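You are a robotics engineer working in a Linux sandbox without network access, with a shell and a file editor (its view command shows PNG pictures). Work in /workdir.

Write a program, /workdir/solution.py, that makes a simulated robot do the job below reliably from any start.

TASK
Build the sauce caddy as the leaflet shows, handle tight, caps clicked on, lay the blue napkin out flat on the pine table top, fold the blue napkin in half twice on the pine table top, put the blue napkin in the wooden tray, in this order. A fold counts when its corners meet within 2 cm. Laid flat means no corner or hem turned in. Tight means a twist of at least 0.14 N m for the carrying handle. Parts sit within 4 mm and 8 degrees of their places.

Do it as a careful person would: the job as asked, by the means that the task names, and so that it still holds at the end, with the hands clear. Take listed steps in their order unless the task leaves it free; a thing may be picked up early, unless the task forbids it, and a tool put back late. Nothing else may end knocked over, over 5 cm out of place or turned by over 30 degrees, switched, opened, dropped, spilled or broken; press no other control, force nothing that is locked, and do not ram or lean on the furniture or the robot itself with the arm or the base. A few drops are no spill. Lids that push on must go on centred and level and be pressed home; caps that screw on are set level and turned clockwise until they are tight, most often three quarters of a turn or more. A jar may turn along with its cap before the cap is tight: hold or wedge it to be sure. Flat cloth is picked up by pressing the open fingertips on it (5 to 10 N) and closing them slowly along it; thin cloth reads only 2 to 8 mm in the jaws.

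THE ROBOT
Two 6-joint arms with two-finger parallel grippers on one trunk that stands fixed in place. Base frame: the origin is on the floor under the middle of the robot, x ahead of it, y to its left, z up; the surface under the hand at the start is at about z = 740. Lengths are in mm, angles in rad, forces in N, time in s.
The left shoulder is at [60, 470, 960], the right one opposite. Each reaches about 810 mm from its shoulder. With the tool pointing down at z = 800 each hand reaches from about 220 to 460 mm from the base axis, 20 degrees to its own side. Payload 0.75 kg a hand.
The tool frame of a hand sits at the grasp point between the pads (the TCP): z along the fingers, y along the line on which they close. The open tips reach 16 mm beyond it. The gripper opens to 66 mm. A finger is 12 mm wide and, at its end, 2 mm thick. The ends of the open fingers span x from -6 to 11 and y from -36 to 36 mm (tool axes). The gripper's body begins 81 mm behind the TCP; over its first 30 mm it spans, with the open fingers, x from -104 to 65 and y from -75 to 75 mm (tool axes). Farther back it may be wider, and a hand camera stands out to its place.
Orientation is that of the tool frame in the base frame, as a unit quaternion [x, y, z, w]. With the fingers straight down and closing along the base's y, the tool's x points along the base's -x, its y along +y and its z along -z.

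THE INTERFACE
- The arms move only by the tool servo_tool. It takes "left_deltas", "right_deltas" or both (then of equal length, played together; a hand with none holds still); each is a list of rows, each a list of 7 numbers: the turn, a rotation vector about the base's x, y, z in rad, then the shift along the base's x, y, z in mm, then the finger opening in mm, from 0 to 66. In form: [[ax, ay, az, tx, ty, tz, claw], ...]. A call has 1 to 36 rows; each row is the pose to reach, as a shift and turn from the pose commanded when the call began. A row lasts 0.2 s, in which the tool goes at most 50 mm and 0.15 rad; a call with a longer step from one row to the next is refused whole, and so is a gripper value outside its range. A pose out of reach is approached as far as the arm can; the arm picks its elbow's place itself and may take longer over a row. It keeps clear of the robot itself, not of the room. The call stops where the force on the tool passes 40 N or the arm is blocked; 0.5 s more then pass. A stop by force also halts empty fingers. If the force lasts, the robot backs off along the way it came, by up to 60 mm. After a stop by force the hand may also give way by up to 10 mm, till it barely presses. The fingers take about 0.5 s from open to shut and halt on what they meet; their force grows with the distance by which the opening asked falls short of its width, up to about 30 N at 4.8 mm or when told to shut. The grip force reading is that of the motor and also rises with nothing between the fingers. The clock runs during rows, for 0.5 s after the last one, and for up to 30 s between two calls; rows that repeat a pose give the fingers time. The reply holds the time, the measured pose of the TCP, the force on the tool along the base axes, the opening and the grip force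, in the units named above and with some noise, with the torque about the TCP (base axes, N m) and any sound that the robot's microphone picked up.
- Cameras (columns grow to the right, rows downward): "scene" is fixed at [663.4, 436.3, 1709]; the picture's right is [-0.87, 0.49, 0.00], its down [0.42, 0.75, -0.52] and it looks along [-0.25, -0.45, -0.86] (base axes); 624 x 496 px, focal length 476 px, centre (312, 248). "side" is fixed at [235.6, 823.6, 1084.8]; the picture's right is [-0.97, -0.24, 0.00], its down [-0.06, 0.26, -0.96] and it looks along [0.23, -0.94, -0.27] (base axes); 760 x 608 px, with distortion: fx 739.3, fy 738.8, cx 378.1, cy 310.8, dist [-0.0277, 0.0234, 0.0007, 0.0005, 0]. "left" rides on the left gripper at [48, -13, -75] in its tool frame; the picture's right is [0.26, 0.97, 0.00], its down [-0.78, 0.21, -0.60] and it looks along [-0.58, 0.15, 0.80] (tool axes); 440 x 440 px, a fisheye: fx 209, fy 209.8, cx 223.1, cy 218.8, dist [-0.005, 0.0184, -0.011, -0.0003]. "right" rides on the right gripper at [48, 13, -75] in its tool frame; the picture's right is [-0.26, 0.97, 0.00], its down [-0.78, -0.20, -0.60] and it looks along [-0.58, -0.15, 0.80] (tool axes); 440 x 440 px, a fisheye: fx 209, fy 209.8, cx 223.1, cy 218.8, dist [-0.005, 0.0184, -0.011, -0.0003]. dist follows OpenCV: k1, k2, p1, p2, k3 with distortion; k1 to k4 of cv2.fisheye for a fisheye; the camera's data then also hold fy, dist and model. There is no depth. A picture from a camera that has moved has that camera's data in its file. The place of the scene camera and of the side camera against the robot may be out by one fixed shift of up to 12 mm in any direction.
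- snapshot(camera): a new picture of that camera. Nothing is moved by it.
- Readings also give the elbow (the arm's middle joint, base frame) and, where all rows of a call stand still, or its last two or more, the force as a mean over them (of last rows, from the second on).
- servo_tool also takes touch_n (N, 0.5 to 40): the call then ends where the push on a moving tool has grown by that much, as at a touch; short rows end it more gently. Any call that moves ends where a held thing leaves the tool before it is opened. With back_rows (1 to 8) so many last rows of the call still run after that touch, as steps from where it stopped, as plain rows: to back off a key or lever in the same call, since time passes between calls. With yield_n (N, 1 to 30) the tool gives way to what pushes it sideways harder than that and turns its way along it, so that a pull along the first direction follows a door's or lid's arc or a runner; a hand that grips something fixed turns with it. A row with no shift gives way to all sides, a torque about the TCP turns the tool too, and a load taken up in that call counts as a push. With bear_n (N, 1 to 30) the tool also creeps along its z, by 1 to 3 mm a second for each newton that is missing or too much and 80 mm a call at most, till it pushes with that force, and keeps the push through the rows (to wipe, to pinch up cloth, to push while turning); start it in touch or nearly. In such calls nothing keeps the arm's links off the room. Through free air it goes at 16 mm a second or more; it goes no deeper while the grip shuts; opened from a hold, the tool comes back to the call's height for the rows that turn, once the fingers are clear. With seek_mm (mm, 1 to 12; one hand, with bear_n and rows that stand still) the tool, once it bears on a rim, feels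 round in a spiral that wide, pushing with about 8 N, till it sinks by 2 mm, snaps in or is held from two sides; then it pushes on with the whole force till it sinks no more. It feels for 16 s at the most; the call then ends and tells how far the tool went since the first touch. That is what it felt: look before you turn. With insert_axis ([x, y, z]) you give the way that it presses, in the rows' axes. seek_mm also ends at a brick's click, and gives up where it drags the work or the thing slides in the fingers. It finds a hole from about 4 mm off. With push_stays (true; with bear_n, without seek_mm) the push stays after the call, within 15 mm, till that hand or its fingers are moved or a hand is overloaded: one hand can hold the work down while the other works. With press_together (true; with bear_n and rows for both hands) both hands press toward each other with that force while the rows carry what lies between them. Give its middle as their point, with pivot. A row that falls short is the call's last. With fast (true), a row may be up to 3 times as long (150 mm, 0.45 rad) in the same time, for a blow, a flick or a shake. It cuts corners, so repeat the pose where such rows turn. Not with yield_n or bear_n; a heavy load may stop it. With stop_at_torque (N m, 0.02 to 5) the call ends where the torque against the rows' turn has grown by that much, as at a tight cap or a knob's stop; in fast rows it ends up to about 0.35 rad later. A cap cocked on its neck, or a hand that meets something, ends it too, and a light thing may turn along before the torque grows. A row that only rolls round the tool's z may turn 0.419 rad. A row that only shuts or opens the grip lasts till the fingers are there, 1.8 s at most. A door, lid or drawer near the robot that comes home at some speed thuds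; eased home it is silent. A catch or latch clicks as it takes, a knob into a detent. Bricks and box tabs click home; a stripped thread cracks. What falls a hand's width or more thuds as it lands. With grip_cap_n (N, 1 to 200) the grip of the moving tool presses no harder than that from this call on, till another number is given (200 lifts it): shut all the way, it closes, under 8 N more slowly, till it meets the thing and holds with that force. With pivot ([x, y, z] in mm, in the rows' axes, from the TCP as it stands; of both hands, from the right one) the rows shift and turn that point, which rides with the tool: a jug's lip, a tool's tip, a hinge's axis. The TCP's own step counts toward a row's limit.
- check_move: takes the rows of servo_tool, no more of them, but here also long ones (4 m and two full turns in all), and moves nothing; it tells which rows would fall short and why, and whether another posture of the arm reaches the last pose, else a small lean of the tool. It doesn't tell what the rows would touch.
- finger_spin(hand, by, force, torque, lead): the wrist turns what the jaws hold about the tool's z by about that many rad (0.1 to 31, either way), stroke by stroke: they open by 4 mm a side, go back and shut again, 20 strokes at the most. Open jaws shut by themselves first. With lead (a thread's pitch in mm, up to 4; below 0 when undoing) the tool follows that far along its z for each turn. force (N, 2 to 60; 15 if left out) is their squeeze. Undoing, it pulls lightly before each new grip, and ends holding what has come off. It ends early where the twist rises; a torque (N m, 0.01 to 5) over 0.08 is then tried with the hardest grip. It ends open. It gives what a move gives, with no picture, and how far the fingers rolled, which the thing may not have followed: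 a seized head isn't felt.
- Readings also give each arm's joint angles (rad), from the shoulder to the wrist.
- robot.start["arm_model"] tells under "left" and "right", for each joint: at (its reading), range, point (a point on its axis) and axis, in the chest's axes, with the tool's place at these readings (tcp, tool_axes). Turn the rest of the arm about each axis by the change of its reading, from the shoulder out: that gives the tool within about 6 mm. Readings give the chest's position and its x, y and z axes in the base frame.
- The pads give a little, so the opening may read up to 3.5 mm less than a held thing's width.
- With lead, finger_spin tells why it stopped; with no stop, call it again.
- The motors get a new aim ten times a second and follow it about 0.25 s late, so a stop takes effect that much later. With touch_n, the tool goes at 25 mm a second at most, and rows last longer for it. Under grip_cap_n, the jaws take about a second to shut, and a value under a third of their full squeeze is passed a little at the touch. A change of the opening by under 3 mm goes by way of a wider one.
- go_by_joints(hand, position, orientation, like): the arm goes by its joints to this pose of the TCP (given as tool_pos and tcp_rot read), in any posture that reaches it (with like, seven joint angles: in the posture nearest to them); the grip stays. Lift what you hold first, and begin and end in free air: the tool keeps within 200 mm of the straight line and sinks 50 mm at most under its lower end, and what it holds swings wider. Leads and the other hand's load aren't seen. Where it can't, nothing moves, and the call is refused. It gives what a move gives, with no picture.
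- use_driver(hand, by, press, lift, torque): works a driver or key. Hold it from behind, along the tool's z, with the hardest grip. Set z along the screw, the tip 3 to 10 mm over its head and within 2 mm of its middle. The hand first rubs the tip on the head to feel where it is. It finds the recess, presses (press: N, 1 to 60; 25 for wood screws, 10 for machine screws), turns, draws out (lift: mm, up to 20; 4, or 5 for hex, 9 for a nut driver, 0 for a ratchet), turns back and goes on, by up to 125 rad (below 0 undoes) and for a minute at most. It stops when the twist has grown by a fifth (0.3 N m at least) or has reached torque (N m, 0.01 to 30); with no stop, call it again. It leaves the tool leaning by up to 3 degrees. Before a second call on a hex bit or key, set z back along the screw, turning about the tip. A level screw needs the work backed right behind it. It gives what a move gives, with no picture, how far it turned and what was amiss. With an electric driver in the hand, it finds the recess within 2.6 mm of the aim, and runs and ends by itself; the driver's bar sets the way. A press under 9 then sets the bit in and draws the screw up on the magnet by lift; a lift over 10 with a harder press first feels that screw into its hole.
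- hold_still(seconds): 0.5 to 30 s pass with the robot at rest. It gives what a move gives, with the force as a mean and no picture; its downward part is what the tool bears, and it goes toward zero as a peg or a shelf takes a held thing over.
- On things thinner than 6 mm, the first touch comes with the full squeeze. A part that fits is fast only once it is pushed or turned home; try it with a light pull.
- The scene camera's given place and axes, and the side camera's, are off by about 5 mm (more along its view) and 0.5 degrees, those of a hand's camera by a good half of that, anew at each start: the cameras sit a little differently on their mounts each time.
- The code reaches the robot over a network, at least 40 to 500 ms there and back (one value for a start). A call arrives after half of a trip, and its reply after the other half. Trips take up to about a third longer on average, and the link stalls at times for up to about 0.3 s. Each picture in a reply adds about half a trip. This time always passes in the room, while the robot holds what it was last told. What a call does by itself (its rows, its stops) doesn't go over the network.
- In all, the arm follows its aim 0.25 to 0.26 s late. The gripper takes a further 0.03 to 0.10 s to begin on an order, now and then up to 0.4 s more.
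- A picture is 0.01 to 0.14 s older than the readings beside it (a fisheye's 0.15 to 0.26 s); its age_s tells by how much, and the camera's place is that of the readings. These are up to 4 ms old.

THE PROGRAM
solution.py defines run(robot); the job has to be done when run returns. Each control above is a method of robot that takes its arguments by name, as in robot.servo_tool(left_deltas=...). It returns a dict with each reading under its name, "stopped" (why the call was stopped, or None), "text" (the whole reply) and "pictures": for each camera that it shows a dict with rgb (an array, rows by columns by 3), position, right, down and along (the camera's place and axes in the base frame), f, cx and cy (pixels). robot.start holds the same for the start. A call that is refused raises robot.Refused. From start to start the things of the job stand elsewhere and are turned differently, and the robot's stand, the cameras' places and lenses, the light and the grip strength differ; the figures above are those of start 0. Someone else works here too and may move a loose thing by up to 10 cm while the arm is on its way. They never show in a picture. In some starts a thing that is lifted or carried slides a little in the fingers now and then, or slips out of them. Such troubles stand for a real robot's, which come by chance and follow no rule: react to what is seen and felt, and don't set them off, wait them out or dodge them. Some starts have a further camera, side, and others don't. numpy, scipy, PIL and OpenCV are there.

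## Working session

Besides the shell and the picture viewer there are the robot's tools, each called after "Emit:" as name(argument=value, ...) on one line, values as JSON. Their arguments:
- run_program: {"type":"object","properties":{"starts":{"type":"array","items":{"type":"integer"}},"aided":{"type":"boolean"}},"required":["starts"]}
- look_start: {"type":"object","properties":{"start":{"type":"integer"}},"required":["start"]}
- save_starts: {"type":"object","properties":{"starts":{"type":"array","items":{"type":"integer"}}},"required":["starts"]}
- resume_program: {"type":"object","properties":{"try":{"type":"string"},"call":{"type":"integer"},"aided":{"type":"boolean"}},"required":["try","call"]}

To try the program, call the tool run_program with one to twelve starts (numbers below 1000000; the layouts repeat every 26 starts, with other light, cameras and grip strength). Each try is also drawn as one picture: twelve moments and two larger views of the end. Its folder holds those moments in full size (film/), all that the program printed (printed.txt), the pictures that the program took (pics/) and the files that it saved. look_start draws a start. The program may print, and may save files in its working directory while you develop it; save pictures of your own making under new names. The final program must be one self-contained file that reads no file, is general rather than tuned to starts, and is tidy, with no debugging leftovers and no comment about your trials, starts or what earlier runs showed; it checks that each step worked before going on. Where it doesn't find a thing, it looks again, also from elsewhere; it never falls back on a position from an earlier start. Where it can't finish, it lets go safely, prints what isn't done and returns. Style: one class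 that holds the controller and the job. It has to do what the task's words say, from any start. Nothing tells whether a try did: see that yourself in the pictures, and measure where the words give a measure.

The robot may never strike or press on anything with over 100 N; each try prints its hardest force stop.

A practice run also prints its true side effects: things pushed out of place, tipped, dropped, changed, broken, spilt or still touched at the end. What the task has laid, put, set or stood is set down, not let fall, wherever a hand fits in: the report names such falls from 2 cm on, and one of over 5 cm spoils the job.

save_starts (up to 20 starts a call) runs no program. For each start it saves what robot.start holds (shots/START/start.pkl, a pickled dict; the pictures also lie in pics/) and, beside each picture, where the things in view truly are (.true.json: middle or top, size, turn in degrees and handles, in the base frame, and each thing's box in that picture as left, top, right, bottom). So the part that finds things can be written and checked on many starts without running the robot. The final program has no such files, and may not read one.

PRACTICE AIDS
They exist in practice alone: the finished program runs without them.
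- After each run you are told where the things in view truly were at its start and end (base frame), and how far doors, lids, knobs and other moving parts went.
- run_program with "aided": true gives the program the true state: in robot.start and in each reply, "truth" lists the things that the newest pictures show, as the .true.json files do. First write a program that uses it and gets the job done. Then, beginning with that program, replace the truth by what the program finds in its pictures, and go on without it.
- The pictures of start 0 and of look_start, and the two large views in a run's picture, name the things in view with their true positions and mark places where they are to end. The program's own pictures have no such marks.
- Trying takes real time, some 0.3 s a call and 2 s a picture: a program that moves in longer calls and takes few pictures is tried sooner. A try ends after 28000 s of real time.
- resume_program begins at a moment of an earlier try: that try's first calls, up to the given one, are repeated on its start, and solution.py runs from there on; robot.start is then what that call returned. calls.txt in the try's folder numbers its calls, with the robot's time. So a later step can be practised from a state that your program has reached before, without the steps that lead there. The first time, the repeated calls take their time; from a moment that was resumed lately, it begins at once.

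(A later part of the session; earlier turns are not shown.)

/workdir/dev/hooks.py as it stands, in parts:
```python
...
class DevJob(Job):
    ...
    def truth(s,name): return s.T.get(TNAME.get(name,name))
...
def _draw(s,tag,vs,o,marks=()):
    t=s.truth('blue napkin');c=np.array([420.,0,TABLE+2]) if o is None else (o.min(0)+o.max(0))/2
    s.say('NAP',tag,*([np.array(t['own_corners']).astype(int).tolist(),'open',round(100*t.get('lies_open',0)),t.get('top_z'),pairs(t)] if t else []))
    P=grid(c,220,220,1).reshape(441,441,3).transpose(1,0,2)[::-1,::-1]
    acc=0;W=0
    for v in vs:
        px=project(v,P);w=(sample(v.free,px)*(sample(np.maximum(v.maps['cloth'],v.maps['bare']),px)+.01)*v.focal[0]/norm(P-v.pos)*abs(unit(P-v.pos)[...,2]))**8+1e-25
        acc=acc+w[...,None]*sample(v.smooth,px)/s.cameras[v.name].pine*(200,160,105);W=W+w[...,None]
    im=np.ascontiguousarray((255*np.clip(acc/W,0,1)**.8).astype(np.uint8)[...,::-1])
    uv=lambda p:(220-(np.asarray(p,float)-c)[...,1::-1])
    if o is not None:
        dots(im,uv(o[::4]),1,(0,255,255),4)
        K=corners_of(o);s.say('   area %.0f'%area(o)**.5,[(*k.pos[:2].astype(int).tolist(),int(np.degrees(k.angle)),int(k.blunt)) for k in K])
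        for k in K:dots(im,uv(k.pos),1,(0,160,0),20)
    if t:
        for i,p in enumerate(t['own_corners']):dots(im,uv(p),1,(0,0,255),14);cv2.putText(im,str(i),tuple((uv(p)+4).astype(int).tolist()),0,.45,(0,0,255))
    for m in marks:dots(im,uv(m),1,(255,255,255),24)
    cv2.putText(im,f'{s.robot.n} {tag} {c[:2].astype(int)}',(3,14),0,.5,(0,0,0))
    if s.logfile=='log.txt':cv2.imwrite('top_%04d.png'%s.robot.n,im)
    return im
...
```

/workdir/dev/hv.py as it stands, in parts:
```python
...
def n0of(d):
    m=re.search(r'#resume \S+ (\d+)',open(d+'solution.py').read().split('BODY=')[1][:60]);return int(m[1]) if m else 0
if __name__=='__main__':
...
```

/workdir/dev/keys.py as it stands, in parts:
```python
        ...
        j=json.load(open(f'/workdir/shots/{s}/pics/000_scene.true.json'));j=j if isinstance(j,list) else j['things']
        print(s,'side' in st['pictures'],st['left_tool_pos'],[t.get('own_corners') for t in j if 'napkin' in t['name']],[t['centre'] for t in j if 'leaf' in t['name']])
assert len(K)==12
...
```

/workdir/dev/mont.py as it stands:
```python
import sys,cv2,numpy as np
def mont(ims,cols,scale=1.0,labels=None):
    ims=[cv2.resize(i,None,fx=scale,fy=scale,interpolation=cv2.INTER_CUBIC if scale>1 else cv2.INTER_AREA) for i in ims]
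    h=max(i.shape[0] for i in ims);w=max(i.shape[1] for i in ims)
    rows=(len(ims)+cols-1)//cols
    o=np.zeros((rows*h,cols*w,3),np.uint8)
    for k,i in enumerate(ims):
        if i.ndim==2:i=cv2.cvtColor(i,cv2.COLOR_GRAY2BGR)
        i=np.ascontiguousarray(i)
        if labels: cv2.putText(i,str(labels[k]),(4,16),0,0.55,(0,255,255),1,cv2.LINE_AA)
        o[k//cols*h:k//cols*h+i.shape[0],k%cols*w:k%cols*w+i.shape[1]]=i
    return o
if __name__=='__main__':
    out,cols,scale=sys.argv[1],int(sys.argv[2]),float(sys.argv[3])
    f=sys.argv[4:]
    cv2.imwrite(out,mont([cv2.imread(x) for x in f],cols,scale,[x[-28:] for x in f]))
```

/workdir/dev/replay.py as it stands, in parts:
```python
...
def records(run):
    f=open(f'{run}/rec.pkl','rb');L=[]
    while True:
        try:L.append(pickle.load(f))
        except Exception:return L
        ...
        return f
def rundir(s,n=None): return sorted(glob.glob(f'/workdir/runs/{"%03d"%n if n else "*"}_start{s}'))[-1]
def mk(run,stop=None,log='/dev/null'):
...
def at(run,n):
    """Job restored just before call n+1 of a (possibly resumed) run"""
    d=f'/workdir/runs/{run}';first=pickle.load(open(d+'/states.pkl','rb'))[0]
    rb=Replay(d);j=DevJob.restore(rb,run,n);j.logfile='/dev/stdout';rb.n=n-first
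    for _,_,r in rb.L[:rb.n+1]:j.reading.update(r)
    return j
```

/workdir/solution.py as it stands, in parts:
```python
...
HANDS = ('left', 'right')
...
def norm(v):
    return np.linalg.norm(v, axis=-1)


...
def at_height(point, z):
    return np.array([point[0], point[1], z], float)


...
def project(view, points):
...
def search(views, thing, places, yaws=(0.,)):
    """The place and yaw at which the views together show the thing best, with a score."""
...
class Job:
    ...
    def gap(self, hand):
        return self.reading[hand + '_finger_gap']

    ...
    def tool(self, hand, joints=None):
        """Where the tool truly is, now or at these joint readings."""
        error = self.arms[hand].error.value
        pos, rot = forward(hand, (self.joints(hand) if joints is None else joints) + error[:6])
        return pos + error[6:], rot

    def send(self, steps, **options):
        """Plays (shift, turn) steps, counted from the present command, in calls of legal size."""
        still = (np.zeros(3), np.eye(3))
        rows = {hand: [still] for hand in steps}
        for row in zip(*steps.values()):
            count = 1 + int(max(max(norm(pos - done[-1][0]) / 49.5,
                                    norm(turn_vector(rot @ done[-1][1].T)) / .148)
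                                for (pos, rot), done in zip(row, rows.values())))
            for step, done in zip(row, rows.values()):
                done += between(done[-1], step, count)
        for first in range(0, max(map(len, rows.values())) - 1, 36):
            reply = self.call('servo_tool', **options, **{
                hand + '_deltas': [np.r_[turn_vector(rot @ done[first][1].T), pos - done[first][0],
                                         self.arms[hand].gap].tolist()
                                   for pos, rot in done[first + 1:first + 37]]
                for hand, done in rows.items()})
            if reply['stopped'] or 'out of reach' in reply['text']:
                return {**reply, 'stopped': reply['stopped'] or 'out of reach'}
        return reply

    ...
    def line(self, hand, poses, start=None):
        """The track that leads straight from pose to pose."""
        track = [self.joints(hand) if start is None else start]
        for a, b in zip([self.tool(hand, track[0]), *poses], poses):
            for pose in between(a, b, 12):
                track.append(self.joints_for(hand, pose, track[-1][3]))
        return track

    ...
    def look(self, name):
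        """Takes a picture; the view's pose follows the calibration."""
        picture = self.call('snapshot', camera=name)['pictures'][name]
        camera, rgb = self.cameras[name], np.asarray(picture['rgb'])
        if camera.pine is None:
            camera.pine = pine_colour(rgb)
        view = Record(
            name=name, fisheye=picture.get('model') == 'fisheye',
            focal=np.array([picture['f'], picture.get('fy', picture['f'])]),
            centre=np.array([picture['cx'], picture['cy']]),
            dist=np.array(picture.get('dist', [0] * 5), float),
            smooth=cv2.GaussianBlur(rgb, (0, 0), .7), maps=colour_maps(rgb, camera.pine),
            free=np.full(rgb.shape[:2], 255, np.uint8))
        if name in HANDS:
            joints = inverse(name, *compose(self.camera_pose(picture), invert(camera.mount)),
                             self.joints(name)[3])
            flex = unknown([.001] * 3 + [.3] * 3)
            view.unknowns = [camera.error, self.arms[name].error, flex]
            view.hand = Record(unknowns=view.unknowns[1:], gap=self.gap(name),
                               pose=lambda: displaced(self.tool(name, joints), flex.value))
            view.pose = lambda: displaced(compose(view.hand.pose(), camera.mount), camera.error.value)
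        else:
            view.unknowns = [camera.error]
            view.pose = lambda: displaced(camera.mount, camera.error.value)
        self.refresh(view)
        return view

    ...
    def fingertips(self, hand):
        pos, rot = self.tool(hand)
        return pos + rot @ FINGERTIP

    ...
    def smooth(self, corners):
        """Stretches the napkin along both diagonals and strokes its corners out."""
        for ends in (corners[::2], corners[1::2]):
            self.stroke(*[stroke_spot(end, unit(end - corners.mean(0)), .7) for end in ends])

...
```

View /workdir/v/a.png

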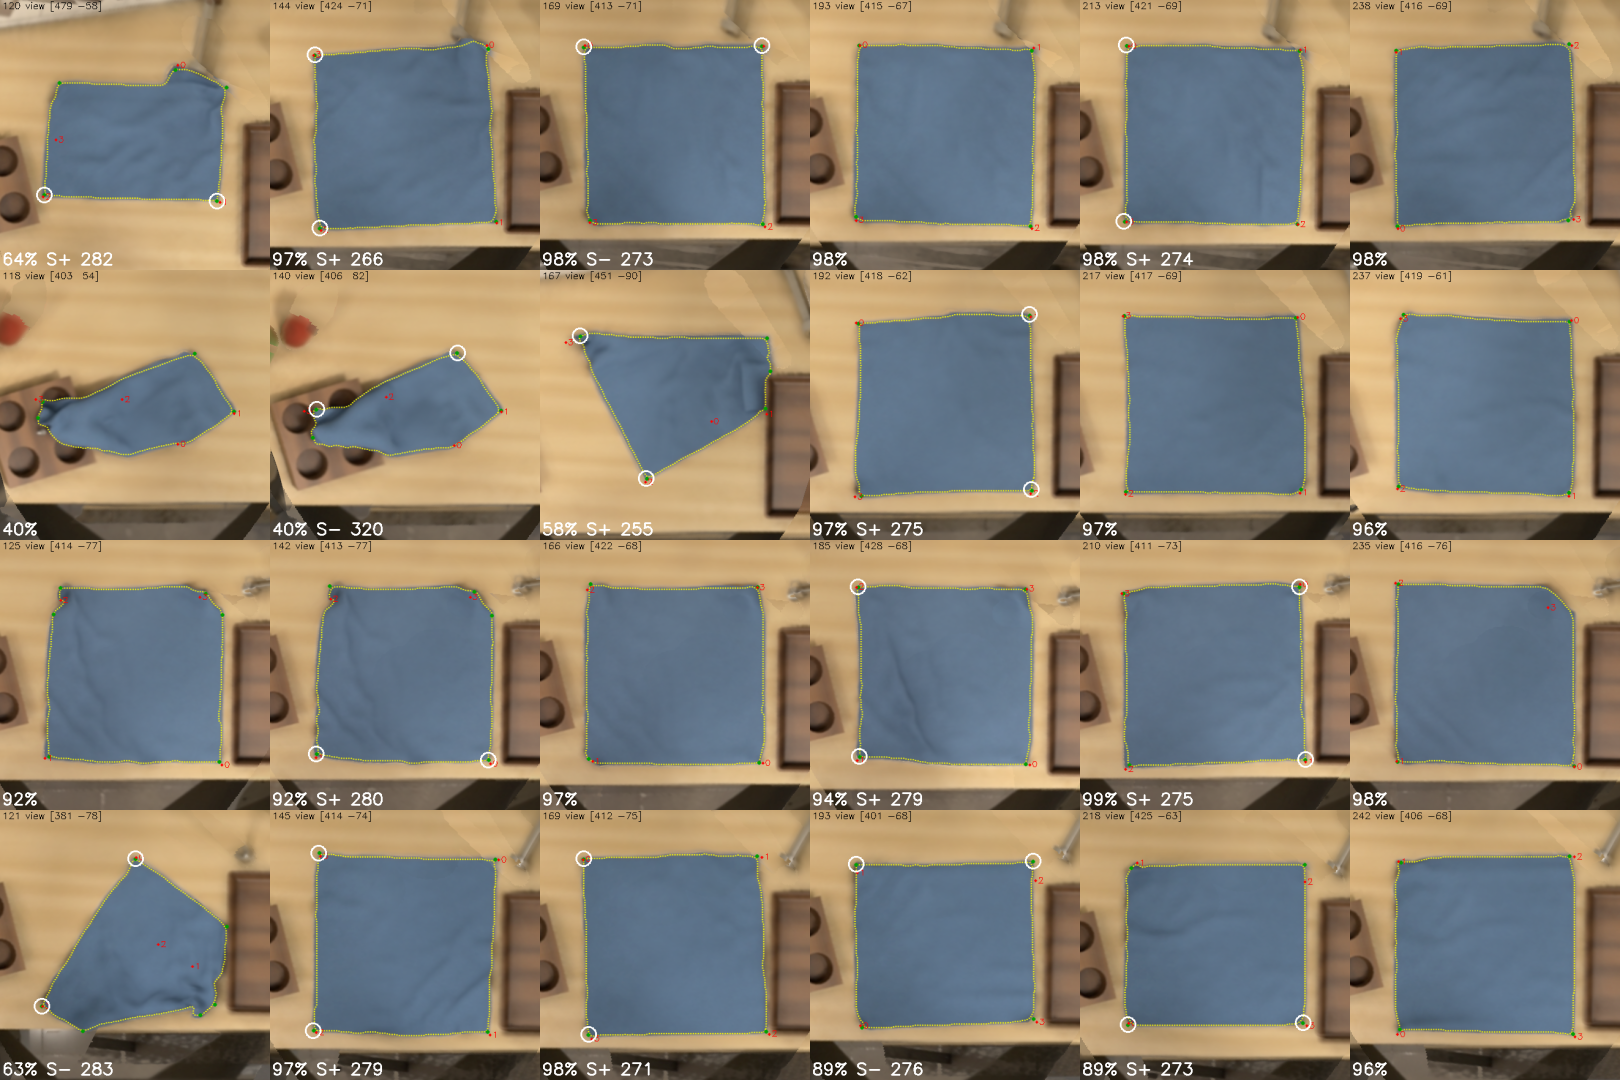

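```bash
cd /workdir/dev; for s in 34 216; do grep -E "measure tray|trail|pinch" ../runs/053_start$s/log.txt | sed -E 's/d \[.*\[T/[T/' | cut -c1-110 | tail -22 | head -18; echo; done; for s in 1 4 24; do grep -E "STEP|FLAW|HANG|NAP" ../runs/051_start$s/log.txt | grep -A32 -m1 STEP | sed -E 's/ tips.*//; s/\[\[.*\]\]//' | cut -c1-150; echo; done
```

```text
145 t296 > pinch ({right:rec})
152 t308 = pinch True gaps 65.9 1.5
152 t308 > trail (right)
155 t322 = trail True gaps 65.9 1.4
161 t332   measure tray [ 379.7 -353.2  740. ] [T [382.0, -74.0] z[740.0, 762.0] tilt 0 yaw -71.0]
161 t332   measure tray [ 248.8 -221.   740. ] [T [382.0, -74.0] z[740.0, 762.0] tilt 0 yaw -71.0]
165 t344 > pinch ({left:rec})
171 t354 = pinch True gaps 1.5 66.0
171 t354 > trail (left)
173 t360 = trail False gaps 1.5 66.0
173 t360 > trail (left)
174 t361 = trail False gaps 1.5 66.0
180 t372   measure tray [ 379.7 -353.2  740. ] [T [382.0, -74.0] z[740.0, 762.0] tilt 0 yaw -71.0]
184 t375   measure tray [ 379.7 -353.2  740. ] [T [382.0, -74.0] z[740.0, 762.0] tilt 0 yaw -71.0]
188 t387 > pinch ({right:rec})
194 t397 = pinch True gaps 66.1 2.0
194 t397 > trail (right)
197 t412 = trail True gaps 66.1 1.8

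103 t223 > pinch ({right:rec,left:rec})
111 t243 = pinch True gaps 1.5 1.5
124 t276   measure tray [ 378.2 -353.2  740. ] [T [377.0, -354.0] z[740.0, 762.0] tilt 0 yaw -91.0]
128 t287 > pinch ({left:rec})
134 t298 = pinch False gaps 0.2 66.1
139 t305   measure tray [ 378.4 -353.1  740. ] [T [377.0, -354.0] z[740.0, 762.0] tilt 0 yaw -91.0]
143 t316 > pinch ({left:rec})
149 t329 = pinch True gaps 2.0 66.1
149 t329 > trail (left)
152 t338 = trail False gaps 1.9 66.1
152 t338 > trail (left)
153 t341 = trail False gaps 1.9 66.1
159 t350   measure tray [ 379.3 -352.9  740. ] [T [377.0, -354.0] z[740.0, 762.0] tilt 0 yaw -91.0]
163 t354   measure tray [ 378.8 -352.8  740. ] [T [377.0, -354.0] z[740.0, 762.0] tilt 0 yaw -91.0]
167 t367 > pinch ({right:rec})
175 t382 = pinch True gaps 65.7 1.8
175 t382 > trail (right)
178 t396 = trail True gaps 65.7 1.4

437 t1104 STEP fold_across
451 t1129 HANG held  []
458 t1141 HANG down  [('10', 27), ('32', 53)]
461 t1148 HANG off  [('10', 23), ('32', 49)]
470 t1167 HANG stroked  [('10', 13), ('32', 37)]
481 t1194 HANG stroked  [('10', 14), ('32', 14)]
486 t1204 NAP view  open 48 755.0 [('10', 12), ('32', 14)]
486 t1204 FLAW 10.201932539641291 [285. 141. 279. 139.]
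486 t1204 STEP fold_along
497 t1231 HANG held  [('10', 11), ('32', 23)]
503 t1242 HANG down  [('10', 11), ('20', 66), ('21', 62), ('31', 67), ('32', 22)]
506 t1248 HANG off  [('10', 11), ('20', 44), ('21', 42), ('30', 25), ('31', 19), ('32', 25)]
515 t1266 HANG stroked  [('10', 11), ('20', 24), ('21', 23), ('30', 20), ('31', 11), ('32', 19)]
524 t1286 HANG stroked  [('10', 11), ('20', 17), ('21', 15), ('30', 21), ('31', 12), ('32', 14)]
535 t1318 HANG stroked  [('10', 11), ('20', 18), ('21', 16), ('30', 20), ('31', 11), ('32', 16)]
541 t1328 NAP view  open 26 763.0 [('10', 11), ('20', 17), ('21', 15), ('30', 20), ('31', 10), ('32', 14)]
541 t1328 FLAW 9.514290891955 [135. 147. 143. 139.]
541 t1328 STEP draw_into_tray
555 t1361 HANG held  [('10', 10), ('20', 25), ('21', 18), ('30', 20), ('31', 11), ('32', 10)]
557 t1368 HANG rim  [('10', 4), ('20', 23), ('21', 22), ('30', 18), ('31', 16), ('32', 8)]
561 t1378 HANG laid  [('10', 12), ('20', 20), ('21', 32), ('30', 14), ('31', 26), ('32', 9)]
569 t1395 HANG stroked  [('10', 1), ('20', 15), ('21', 15), ('30', 9), ('31', 9), ('32', 7)]
573 t1401 NAP tray  open 22 776.0 [('10', 1), ('20', 14), ('21', 14), ('30', 9), ('31', 9), ('32', 7)]
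573 t1401 FLAW 39.830963611884755 [138. 150. 105. 153.]

437 t1003 STEP fold_across
450 t1022 HANG held  []
457 t1030 HANG down  [('10', 29), ('32', 69)]
460 t1036 HANG off  [('10', 13), ('32', 57)]
470 t1053 HANG stroked  [('10', 11), ('32', 21)]
480 t1075 HANG stroked  [('10', 6), ('32', 15)]
485 t1083 NAP view  open 48 756.0 [('10', 8), ('32', 13)]
485 t1083 FLAW 12.145637208230028 [283. 142. 277. 144.]
485 t1083 STEP fold_along
496 t1106 HANG held  [('10', 10), ('32', 19)]
502 t1115 HANG down  [('10', 10), ('20', 70), ('21', 69), ('30', 46), ('31', 45), ('32', 24)]
505 t1120 HANG off  [('10', 10), ('20', 68), ('21', 68), ('30', 44), ('31', 45), ('32', 33)]
514 t1144 HANG stroked  [('10', 10), ('20', 68), ('21', 69), ('30', 45), ('31', 41)]
523 t1160 HANG stroked  [('10', 9), ('20', 40), ('21', 43), ('30', 38), ('31', 32)]
532 t1180 HANG stroked  [('10', 9), ('20', 29), ('21', 34), ('30', 38), ('31', 33), ('32', 66)]
537 t1187 NAP view  open 27 768.0 [('10', 9), ('20', 28), ('21', 33), ('30', 38), ('31', 33), ('32', 65)]
537 t1187 FLAW 14.98830338831874 [132. 141. 158. 146.]
537 t1187 STEP draw_into_tray
551 t1212 HANG held  [('10', 8), ('20', 25), ('21', 30), ('30', 39), ('31', 34), ('32', 64)]
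554 t1222 HANG rim  [('10', 9), ('20', 24), ('21', 30), ('30', 37), ('31', 32), ('32', 62)]
558 t1230 HANG laid  [('10', 13), ('20', 23), ('21', 35), ('30', 33), ('31', 25), ('32', 54)]
566 t1244 HANG stroked  [('10', 9), ('20', 21), ('21', 28), ('30', 31), ('31', 30), ('32', 45)]
570 t1250 NAP tray  open 25 778.0 [('10', 9), ('20', 21), ('21', 29), ('30', 31), ('31', 30), ('32', 46)]
574 t1257 NAP view  open 25 778.0 [('10', 9), ('20', 21), ('21', 29), ('30', 31), ('31', 30), ('32', 46)]
574 t1257 FLAW 29.28713727022911 [126. 152. 116. 144.]
578 t1260 NAP view  open 25 778.0 [('10', 9), ('20', 21), ('21', 29), ('30', 31), ('31', 30), ('32', 46)]
578 t1260 FLAW 172.92438927885092 [125. 153. 116. 145.]
596 t1315 NAP view  open 20 784.0 [('10', 25), ('20', 67), ('32', 59)]
596 t1315 FLAW 196.27904424454243 [116. 142. 155.  93.]
614 t1365 NAP view  open 19 787.0 [('10', 13), ('21', 59), ('30', 64), ('31', 63)]
614 t1365 FLAW 213.57459596250663 [132. 146. 147.  75.]
632 t1411 NAP view  open 17 790.0 [('10', 12), ('20', 35), ('21', 47)]
632 t1411 FLAW 220.90958414600362 [111. 141. 154.  68.]

358 t846 STEP fold_across
372 t869 HANG held  []
379 t879 HANG down  [('10', 57), ('32', 33)]
382 t885 HANG off  [('10', 24), ('32', 23)]
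391 t903 HANG stroked  [('10', 21), ('32', 22)]
401 t927 HANG stroked  [('10', 18), ('32', 23)]
407 t939 NAP view  open 49 769.0 [('10', 17), ('32', 23)]
407 t939 FLAW 15.510406222093764 [289. 138. 273. 153.]
407 t939 STEP fold_along
418 t963 HANG held  [('10', 18), ('32', 16)]
424 t973 HANG down  [('10', 20), ('20', 62), ('21', 51), ('30', 60), ('31', 51), ('32', 17)]
427 t979 HANG off  [('10', 18), ('20', 30), ('21', 13), ('30', 65), ('31', 60), ('32', 55)]
436 t1005 HANG stroked  [('10', 19), ('20', 34), ('21', 17), ('30', 66), ('31', 61), ('32', 50)]
445 t1023 HANG stroked  [('10', 15), ('20', 28), ('21', 22), ('30', 54), ('31', 42), ('32', 57)]
454 t1045 HANG stroked  [('10', 13), ('20', 29), ('21', 22), ('30', 61), ('31', 53), ('32', 67)]
459 t1052 NAP view  open 27 767.0 [('10', 16), ('20', 30), ('21', 18), ('30', 63), ('31', 55), ('32', 66)]
459 t1052 FLAW 7.82676313469787 [147. 142. 137. 152.]
459 t1052 STEP draw_into_tray
473 t1082 HANG held  [('10', 17), ('20', 29), ('21', 17), ('30', 66), ('31', 60), ('32', 70)]
475 t1091 HANG rim  [('10', 19), ('20', 28), ('21', 16), ('30', 41), ('31', 24), ('32', 33)]
479 t1100 HANG laid  [('10', 23), ('20', 27), ('21', 16), ('30', 48), ('31', 28), ('32', 40)]
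487 t1116 HANG stroked  [('10', 20), ('20', 30), ('21', 16), ('30', 32), ('31', 20), ('32', 35)]
491 t1120 NAP tray  open 24 779.0 [('10', 19), ('20', 31), ('21', 17), ('30', 30), ('31', 20), ('32', 35)]
495 t1128 NAP view  open 24 779.0 [('10', 19), ('20', 31), ('21', 17), ('30', 30), ('31', 20), ('32', 35)]
495 t1128 FLAW 42.7087393444172 [111. 144. 102. 155.]
499 t1131 NAP view  open 24 779.0 [('10', 19), ('20', 31), ('21', 17), ('30', 30), ('31', 20), ('32', 35)]
499 t1131 FLAW 185.07943014222627 [111. 144. 104. 153.]
518 t1204 NAP view  open 14 795.0 [('10', 6), ('20', 14), ('21', 11), ('30', 21), ('31', 18), ('32', 27)]
522 t1209 NAP view  open 14 795.0 [('10', 6), ('20', 14), ('21', 11), ('30', 21), ('31', 18), ('32', 27)]
522 t1209 FLAW 231.6746798354772 [ 57.  99. 113. 148.]
542 t1267 NAP view  open 16 812.0 [('10', 65), ('20', 67), ('21', 12), ('30', 52), ('31', 49), ('32', 43)]
542 t1267 FLAW 205.70096338203217 [145.  91.  83. 118.]
560 t1327 NAP view  open 16 830.0 [('10', 3), ('20', 20), ('21', 20), ('30', 24), ('31', 22), ('32', 37)]
```

```bash
cd /workdir/dev; for s in 138 242 164 268 60; do echo == $s; grep -E "AIM|= pinch|taut|settle" ../runs/053_start$s/log.txt | sed -n '/AIM/,$p' | sed -E 's/HANG taut.*span/taut/; s/ t[0-9]+ +/ /; s/settle [0-9] (\[[^]]*\]).*/s\1/; s/AIM (.)[a-z]* \[.*\] /\1/; s/= pinch//; s/gaps//; s/Fy.* g//' | awk '{n=$1; $1=""; if ($0 ~ /True|False/) printf " @%s%s", n,$0; else printf "%s", $0; if ($0 ~ /taut|False| 6[56]\./) printf "\n"}' | sed 's/  */ /g'; done
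```

```text
== 138
 l-7.5 s[-0.4 -0.4 -1.2] @61 True 1.8 66.3
 r14.8 s[-0.2 0.6 0.4] @85 True 65.4 1.1
 r-3.2 l-11.5 s[-0.3 -0.3 -0.1] s[ 0.9 -0.1 0.3] @106 True 1.9 1.7 taut 245.5 1.9 1.7
 l-3.3 r-3.7 s[-0.2 0.3 0.4] s[0.2 0.5 0.7] @131 True 1.5 1.5 taut 282.5 1.5 1.5
 l-2.7 r-0.6 s[ 1.5 -1.1 1.4] s[1.7 0.2 1.5] @156 True 1.3 1.4 taut 266.9 1.4 1.4
 r-3.6 l-1.4 s[-1.1 -0.8 -0.3] s[-0.6 0.7 2. ] @180 True 1.6 1.4 taut 273.0 1.6 1.4
 l-1.2 r-6.6 s[ 3.1 -0.5 24.2] s[ 0.8 -0.4 -0.8] @205 False 0.1 1.3
 l-0.3 r1.4 s[0.1 0.2 0.3] s[-0.3 -0.3 -0.5] @225 True 1.2 1.3 taut 274.7 1.1 1.3
== 242
 l-7.1 s[-1.1 0.2 -0.5] @62 True 2.1 65.6
 r-4.7 l-11.1 s[-1.3 -1. -0.4] s[ 6. -1. 5.9] @87 False 0.2 2.4
 r-5.1 l-17.2 s[-0.2 -0.3 0.1] s[ -0.1 -10. 8.5] @110 False 0.0 1.7
 r-1.5 l-13.8 s[-1.2 -1.2 -0.1] s[ -0. -12.8 10.5] @132 False 0.0 1.5
 r-2.8 l-27.7 s[-0.2 -0. -2.9] s[ 3.7 -15.4 21.2] @152 True 1.8 1.8 taut 320.4 1.8 1.8
 l-14.7 r-1.3 s[-1. 1. -2.2] s[-0.5 1.6 1.2] @179 True 1.8 1.8 taut 255.1 1.9 1.8
 l-2.2 r-3.6 s[-0.8 1. -3.5] s[ 0.8 -1.4 1.4] @204 True 1.4 1.7 taut 275.4 1.4 1.8
 l-1.1 r1.0 s[-0.2 -2. -0.4] s[-0.7 -0.9 -0.3] @229 False 1.5 0.0
== 164
 l-7.4 s[ 0.3 0.3 -0.8] @62 True 1.7 66.3
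 l-0.2 r-3.7 s[-0.2 1.2 -0.4] s[-0.1 1.2 0.3] @87 True 3.2 1.6 taut 282.8 1.9 1.6
 r-1.7 l-5.9 s[0.3 0.1 0.4] s[-1.1 0.7 -1.8] @112 True 2.0 1.7 taut 210.4 1.9 1.7
 l-8.7 r-4.8 s[-0.2 -0.9 1.6] s[ 0. -0.2 0.7] @136 False 0.0 0.0
 l-6.7 r-5.0 s[-0.1 -0.6 -0.2] s[-0.1 0.3 0.6] @153 True 1.1 1.6 taut 280.1 1.1 1.6
 l-3.0 r-1.4 s[0.2 0.2 0.9] s[ 1.2 -1.5 -0.4] @177 False 1.6 0.0
 l-3.9 r-5.8 s[-0.2 0.5 0.8] s[ 0.4 0.5 -0.1] @197 True 1.4 1.5 taut 279.7 1.4 1.2
 l-0.4 r-8.2 s[0.3 0.2 0.1] s[-0.2 0.4 1.8] @222 True 1.4 1.3 taut 275.8 1.4 1.5
== 268
 l-8.1 s[-0.8 -0.4 -0.5] @60 True 2.2 66.0
 l0.0 r-6.0 s[-0.2 -1.6 1.6] s[-0.4 0.2 -0.2] @89 True 5.3 2.5 taut 208.7 5.2 2.5
 r-2.1 l-1.6 s[-0.6 0. -0.2] s[-0.4 -0.5 0.3] @113 False 1.5 0.0
 r-6.0 l-1.3 s[ 0.3 -0.9 0.2] s[ 0.2 -0.2 -0.1] @132 True 1.4 1.5 taut 283.4 1.5 1.4
 l-3.5 r1.6 s[-0. 0.6 0.3] s[ 0.6 -1.6 1.5] @156 True 1.6 1.5 taut 279.3 1.3 1.6
 l-5.3 r-0.5 s[ 1.3 -0.1 1.9] s[0. 0.3 0.6] @181 True 1.6 1.9 taut 271.4 1.6 1.9
 r0.6 l-1.9 s[-0.3 1.3 0.2] s[-1.4 -1.2 -0.6] @205 True 1.8 1.9 taut 276.5 1.8 2.1
 l5.2 r-2.5 s[-0.8 0.3 0.6] s[-0.9 0.5 0.4] @229 True 1.8 1.3 taut 273.4 1.8 1.4
== 60
 l-6.0 s[-1.9 -0.5 -0.2] @61 True 2.0 65.9
 l-6.0 r-3.7 s[ 5.2 -11.2 21. ] s[-0.9 0.1 0.2] @87 True 1.7 1.6 taut 249.6 1.7 1.6
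 r-5.3 l-5.5 s[-1.7 -0.2 -1. ] s[ 0.3 0.4 -0.6] @113 False 1.4 0.7
 l-0.7 r-4.1 s[-0.1 0.2 -0.2] s[-0.8 -0.9 -0. ] @132 True 2.3 2.0 taut 276.9 2.3 2.0
 r-9.3 s[ 0.1 0. -0.7] @159 True 66.2 1.4
 l-3.0 s[-1.1 -0.9 1.3] @178 True 1.3 66.0
 r-7.1 s[0.1 0.5 0.3] @199 True 66.0 1.1
 l-13.7 s[ 1. -10.6 11.3] @221 False 0.0 65.9
```

```bash
cd /workdir/dev; sed -n 40,70p replay.py; cat > pv.py <<'E'
"""pv.py run start:n ... : hover pictures before the pinch that ended at call n, with true corner and landing fingertips"""
from replay import *
import re
run=int(sys.argv[1]);T=[]
for x in sys.argv[2:]:
    st,n=x.split(':');n=int(n);d=f'{run:03d}_start{st}';R=records('/workdir/runs/'+d)
    m=re.search(r'#resume \S+ (\d+)',open(f'/workdir/runs/{d}/solution.py').read().split('BODY=')[1][:60]);n0=int(m[1]) if m else 0
    R=[None]*n0+R
    shots=[k for k in range(n-14,n) if R[k] and R[k][0]=='snapshot' and R[k][1]['camera'] in HANDS][-2:]
    close=[k for k in range(shots[-1],n+1) if R[k][0]=='servo_tool' and any(v[-1][6]==0 for a,v in R[k][1].items() if 'deltas' in a)][0]
    for k in shots:
        h=R[k][1]['camera'];j=at(d,k-1);v=j.look(h);j2=at(d,close-1);p,r=j2.tool(h);g=j2.gap(h)
        C=np.array(j.truth('blue napkin')['own_corners']);c=C[norm(C-p).argmin()]
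        tips=np.array([p+r@(x,s*g/2,16) for s in(-1,1) for x in(-2,9.5)]);j3=at(d,close);p3,r3=j3.tool(h)
        u=project(v,tips.mean(0));S=5;im=cv2.warpAffine(v.smooth[...,::-1].copy(),np.array([[S,0,130-S*u[0]],[0,S,130-S*u[1]]],float),(260,260),flags=cv2.INTER_CUBIC)
        f=lambda P:((project(v,P)-u)*S+130).astype(int)
        for a,b in f(tips).reshape(2,2,2):cv2.line(im,a.tolist(),b.tolist(),(0,255,255),2)
        cv2.circle(im,f(c).tolist(),3,(0,0,255),-1);cv2.circle(im,f(at_height(c,741)).tolist(),3,(255,0,255),1);cv2.circle(im,f(j3.fingertips(h)).tolist(),3,(0,255,0),-1)
        inner=np.sign(r[:,1]@(C.mean(0)-c))
        cv2.putText(im,f'{x} {h[0]} g{R[n][2][h+"_finger_gap"]} z{c[2]:.0f}',(2,14),0,.5,(0,0,255),1)
        cv2.putText(im,f'roll {inner*r[2,1]:.2f} {inner*r3[2,1]:.2f} tilt {r[2,0]:.2f} z {j2.fingertips(h)[2]-740:.1f} {j3.fingertips(h)[2]-740:.1f}',(2,254),0,.4,(0,0,0),1);T.append(im)
T+=[T[0]*0]*(-len(T)%6);cv2.imwrite('/workdir/v/a.png',np.vstack([np.hstack(T[i:i+6]) for i in range(0,len(T),6)]))
E
python3 pv.py 53 164:136 164:177 268:113 242:229 60:113 164:153 164:197 164:222 268:156 268:229 138:156 138:225
```

```text
        if s.view is v:dots(im,s.pixels,sc,(0,0,255))
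    return im
def at(run,n):
    """Job restored just before call n+1 of a (possibly resumed) run"""
    d=f'/workdir/runs/{run}';first=pickle.load(open(d+'/states.pkl','rb'))[0]
    rb=Replay(d);j=DevJob.restore(rb,run,n);j.logfile='/dev/stdout';rb.n=n-first
    for _,_,r in rb.L[:rb.n+1]:j.reading.update(r)
    return j
```

View /workdir/v/a.png

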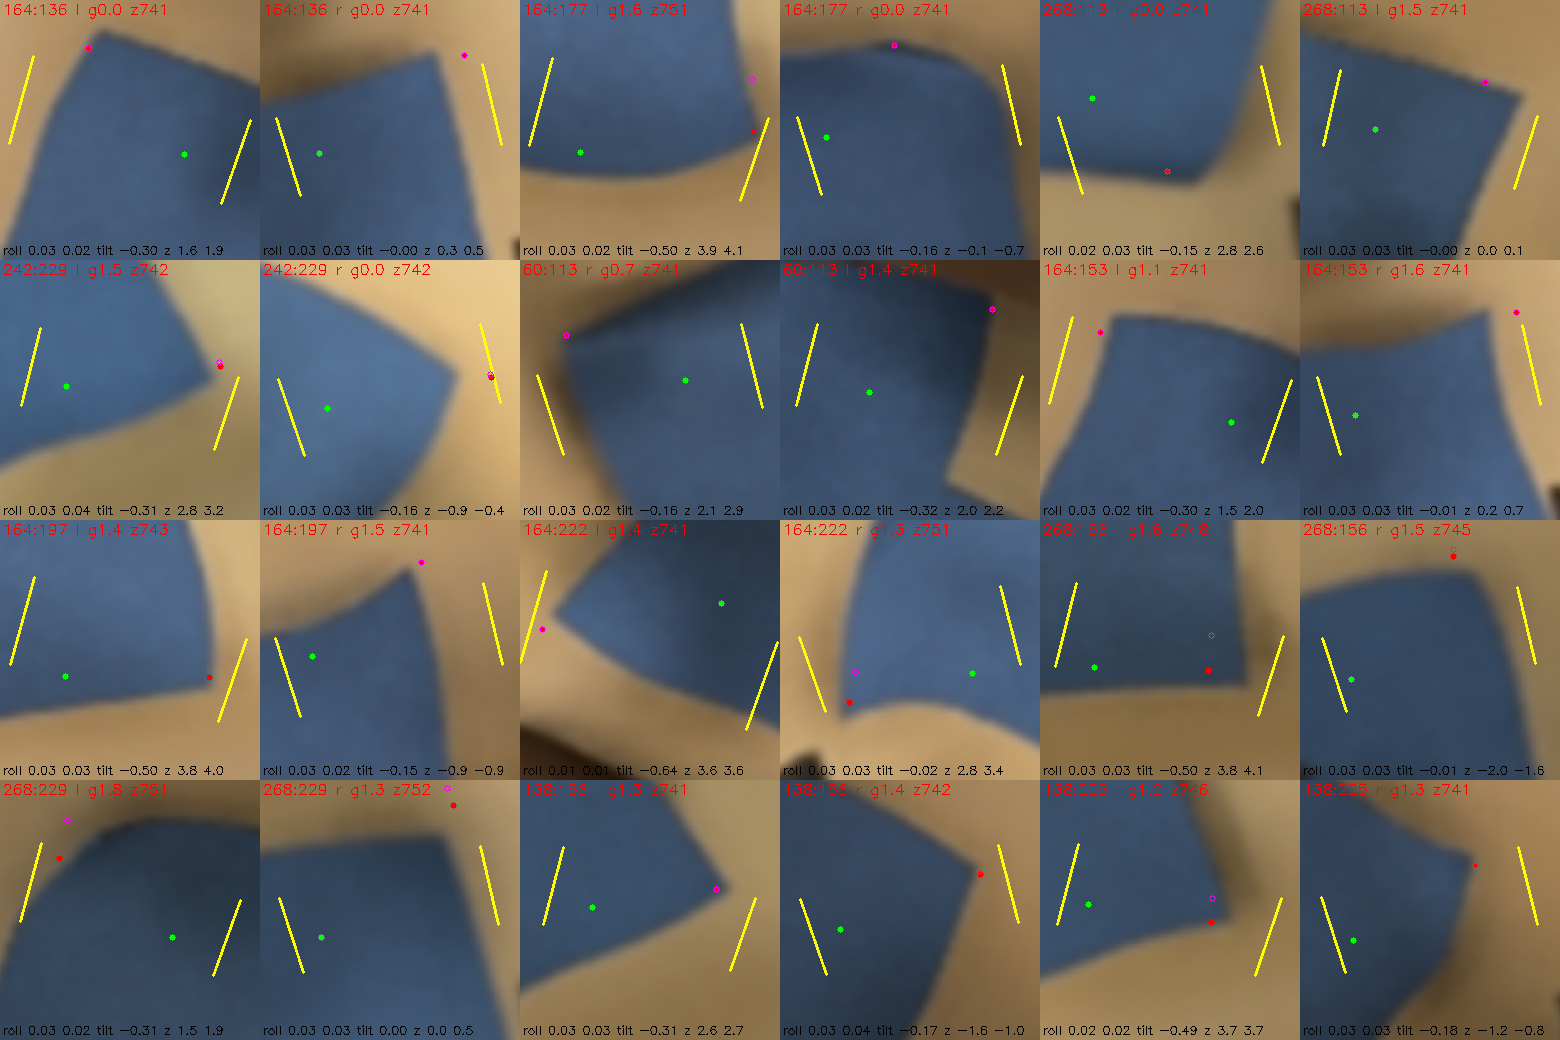

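```bash
cd /workdir/dev; for x in "164 125 142" "164 166 185" "268 102 121" "242 217 237" "60 100 121"; do set -- $x; grep -E "NAP|PAIR" ../runs/053_start$1/log.txt | awk -v a=$2 -v b=$3 '$1>=a-3 && $1<=b+3' | cut -c1-120 | head -3; echo; done
```

```text
125 t248 NAP view [[267, -219, 741], [278, 70, 741], [536, 44, 741], [541, -183, 741]] open 92 764.0 []
125 t248 PAIR 2.23 [[280.0, 63.0], [272.0, -215.0]] 1.227944827659599
142 t271 NAP view [[268, -217, 741], [278, 68, 741], [537, 44, 741], [540, -184, 741]] open 92 764.0 []

166 t318 NAP view [[278, -212, 751], [281, 66, 741], [561, 75, 751], [565, -203, 741]] open 97 752.0 []
166 t318 PAIR 2.23 [[570.0, 70.0], [285.0, 73.0]] 4.2059755096779705
185 t350 NAP view [[282, -207, 751], [289, 75, 741], [572, 76, 743], [569, -202, 741]] open 94 754.0 []

102 t197 NAP view [[519, -80, 741], [347, -173, 741], [381, -117, 741], [289, 74, 741]] open 61 772.0 [('21', 66)]
102 t197 PAIR 2.03 [[520.0, -77.0], [292.0, 76.0]] 3.1311384774116244
121 t229 NAP view [[524, -81, 741], [346, -173, 741], [382, -117, 741], [281, 72, 748]] open 63 771.0 [('21', 67)]

217 t488 NAP view [[561, -204, 741], [274, -208, 741], [272, 77, 742], [563, 81, 742]] open 97 749.0 []
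217 t488 PAIR 2.52 [[563.0, 79.0], [276.0, 76.0]] 1.5432215722360874
237 t528 NAP view [[557, -203, 741], [270, -199, 741], [282, 81, 742], [560, 76, 741]] open 96 751.0 []

100 t205 NAP view [[427, -166, 741], [392, -214, 743], [399, 71, 743], [370, 100, 741]] open 50 760.0 [('10', 59), ('32'
100 t205 PAIR 1.13 [[424.0, -161.0], [364.0, 98.0]] 1.314268561809781
121 t238 NAP view [[471, -155, 741], [393, -217, 743], [392, 69, 741], [415, 49, 750]] open 48 770.0 [('32', 32)]
```

```bash
cd /workdir/dev; python3 - <<'E'
import cv2,numpy as np
L=[cv2.resize(cv2.imread(f'/workdir/runs/051_start{s}/top_{n:04d}.png')[60:-60,60:-60],(280,280)) for s,n in((1,486),(1,541),(1,573),(4,485),(4,537),(4,570),(24,407),(24,459),(24,491))]
L+=[L[0]*0]*3
cv2.imwrite('/workdir/v/a.png',np.vstack([np.hstack(L[i:i+6]) for i in (0,6)]))
E
grep -E "NAP tray|measure tray" ../runs/051_start4/log.txt | grep -E "^570" | cut -c1-200;grep -E "NAP tray|measure tray" ../runs/051_start24/log.txt | grep -E "^491" | cut -c1-200
```

```text
570 t1250   measure tray [ 438.8 -371.5  740. ] d [-0.2  0.1 -0. ] axis [ 0. -0.] share 0.77 [T [435.0, -369.0] z[740.0, 762.0] tilt 0 yaw -105.0]
570 t1250 NAP tray [[406, -257, 751], [415, -256, 749], [389, -269, 746], [421, -261, 778]] open 25 778.0 [('10', 9), ('20', 21), ('21', 29), ('30', 31), ('31', 30), ('32', 46)]
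491 t1120   measure tray [ 515.  -379.2  740. ] d [ 0.5 -1.8 -0. ] axis [ 0. -0.] share 0.94 [T [515.0, -375.0] z[740.0, 762.0] tilt 0 yaw -80.0]
491 t1120 NAP tray [[427, -285, 749], [443, -290, 757], [457, -281, 755], [437, -306, 768]] open 24 779.0 [('10', 19), ('20', 31), ('21', 17), ('30', 30), ('31', 20), ('32', 35)]
```

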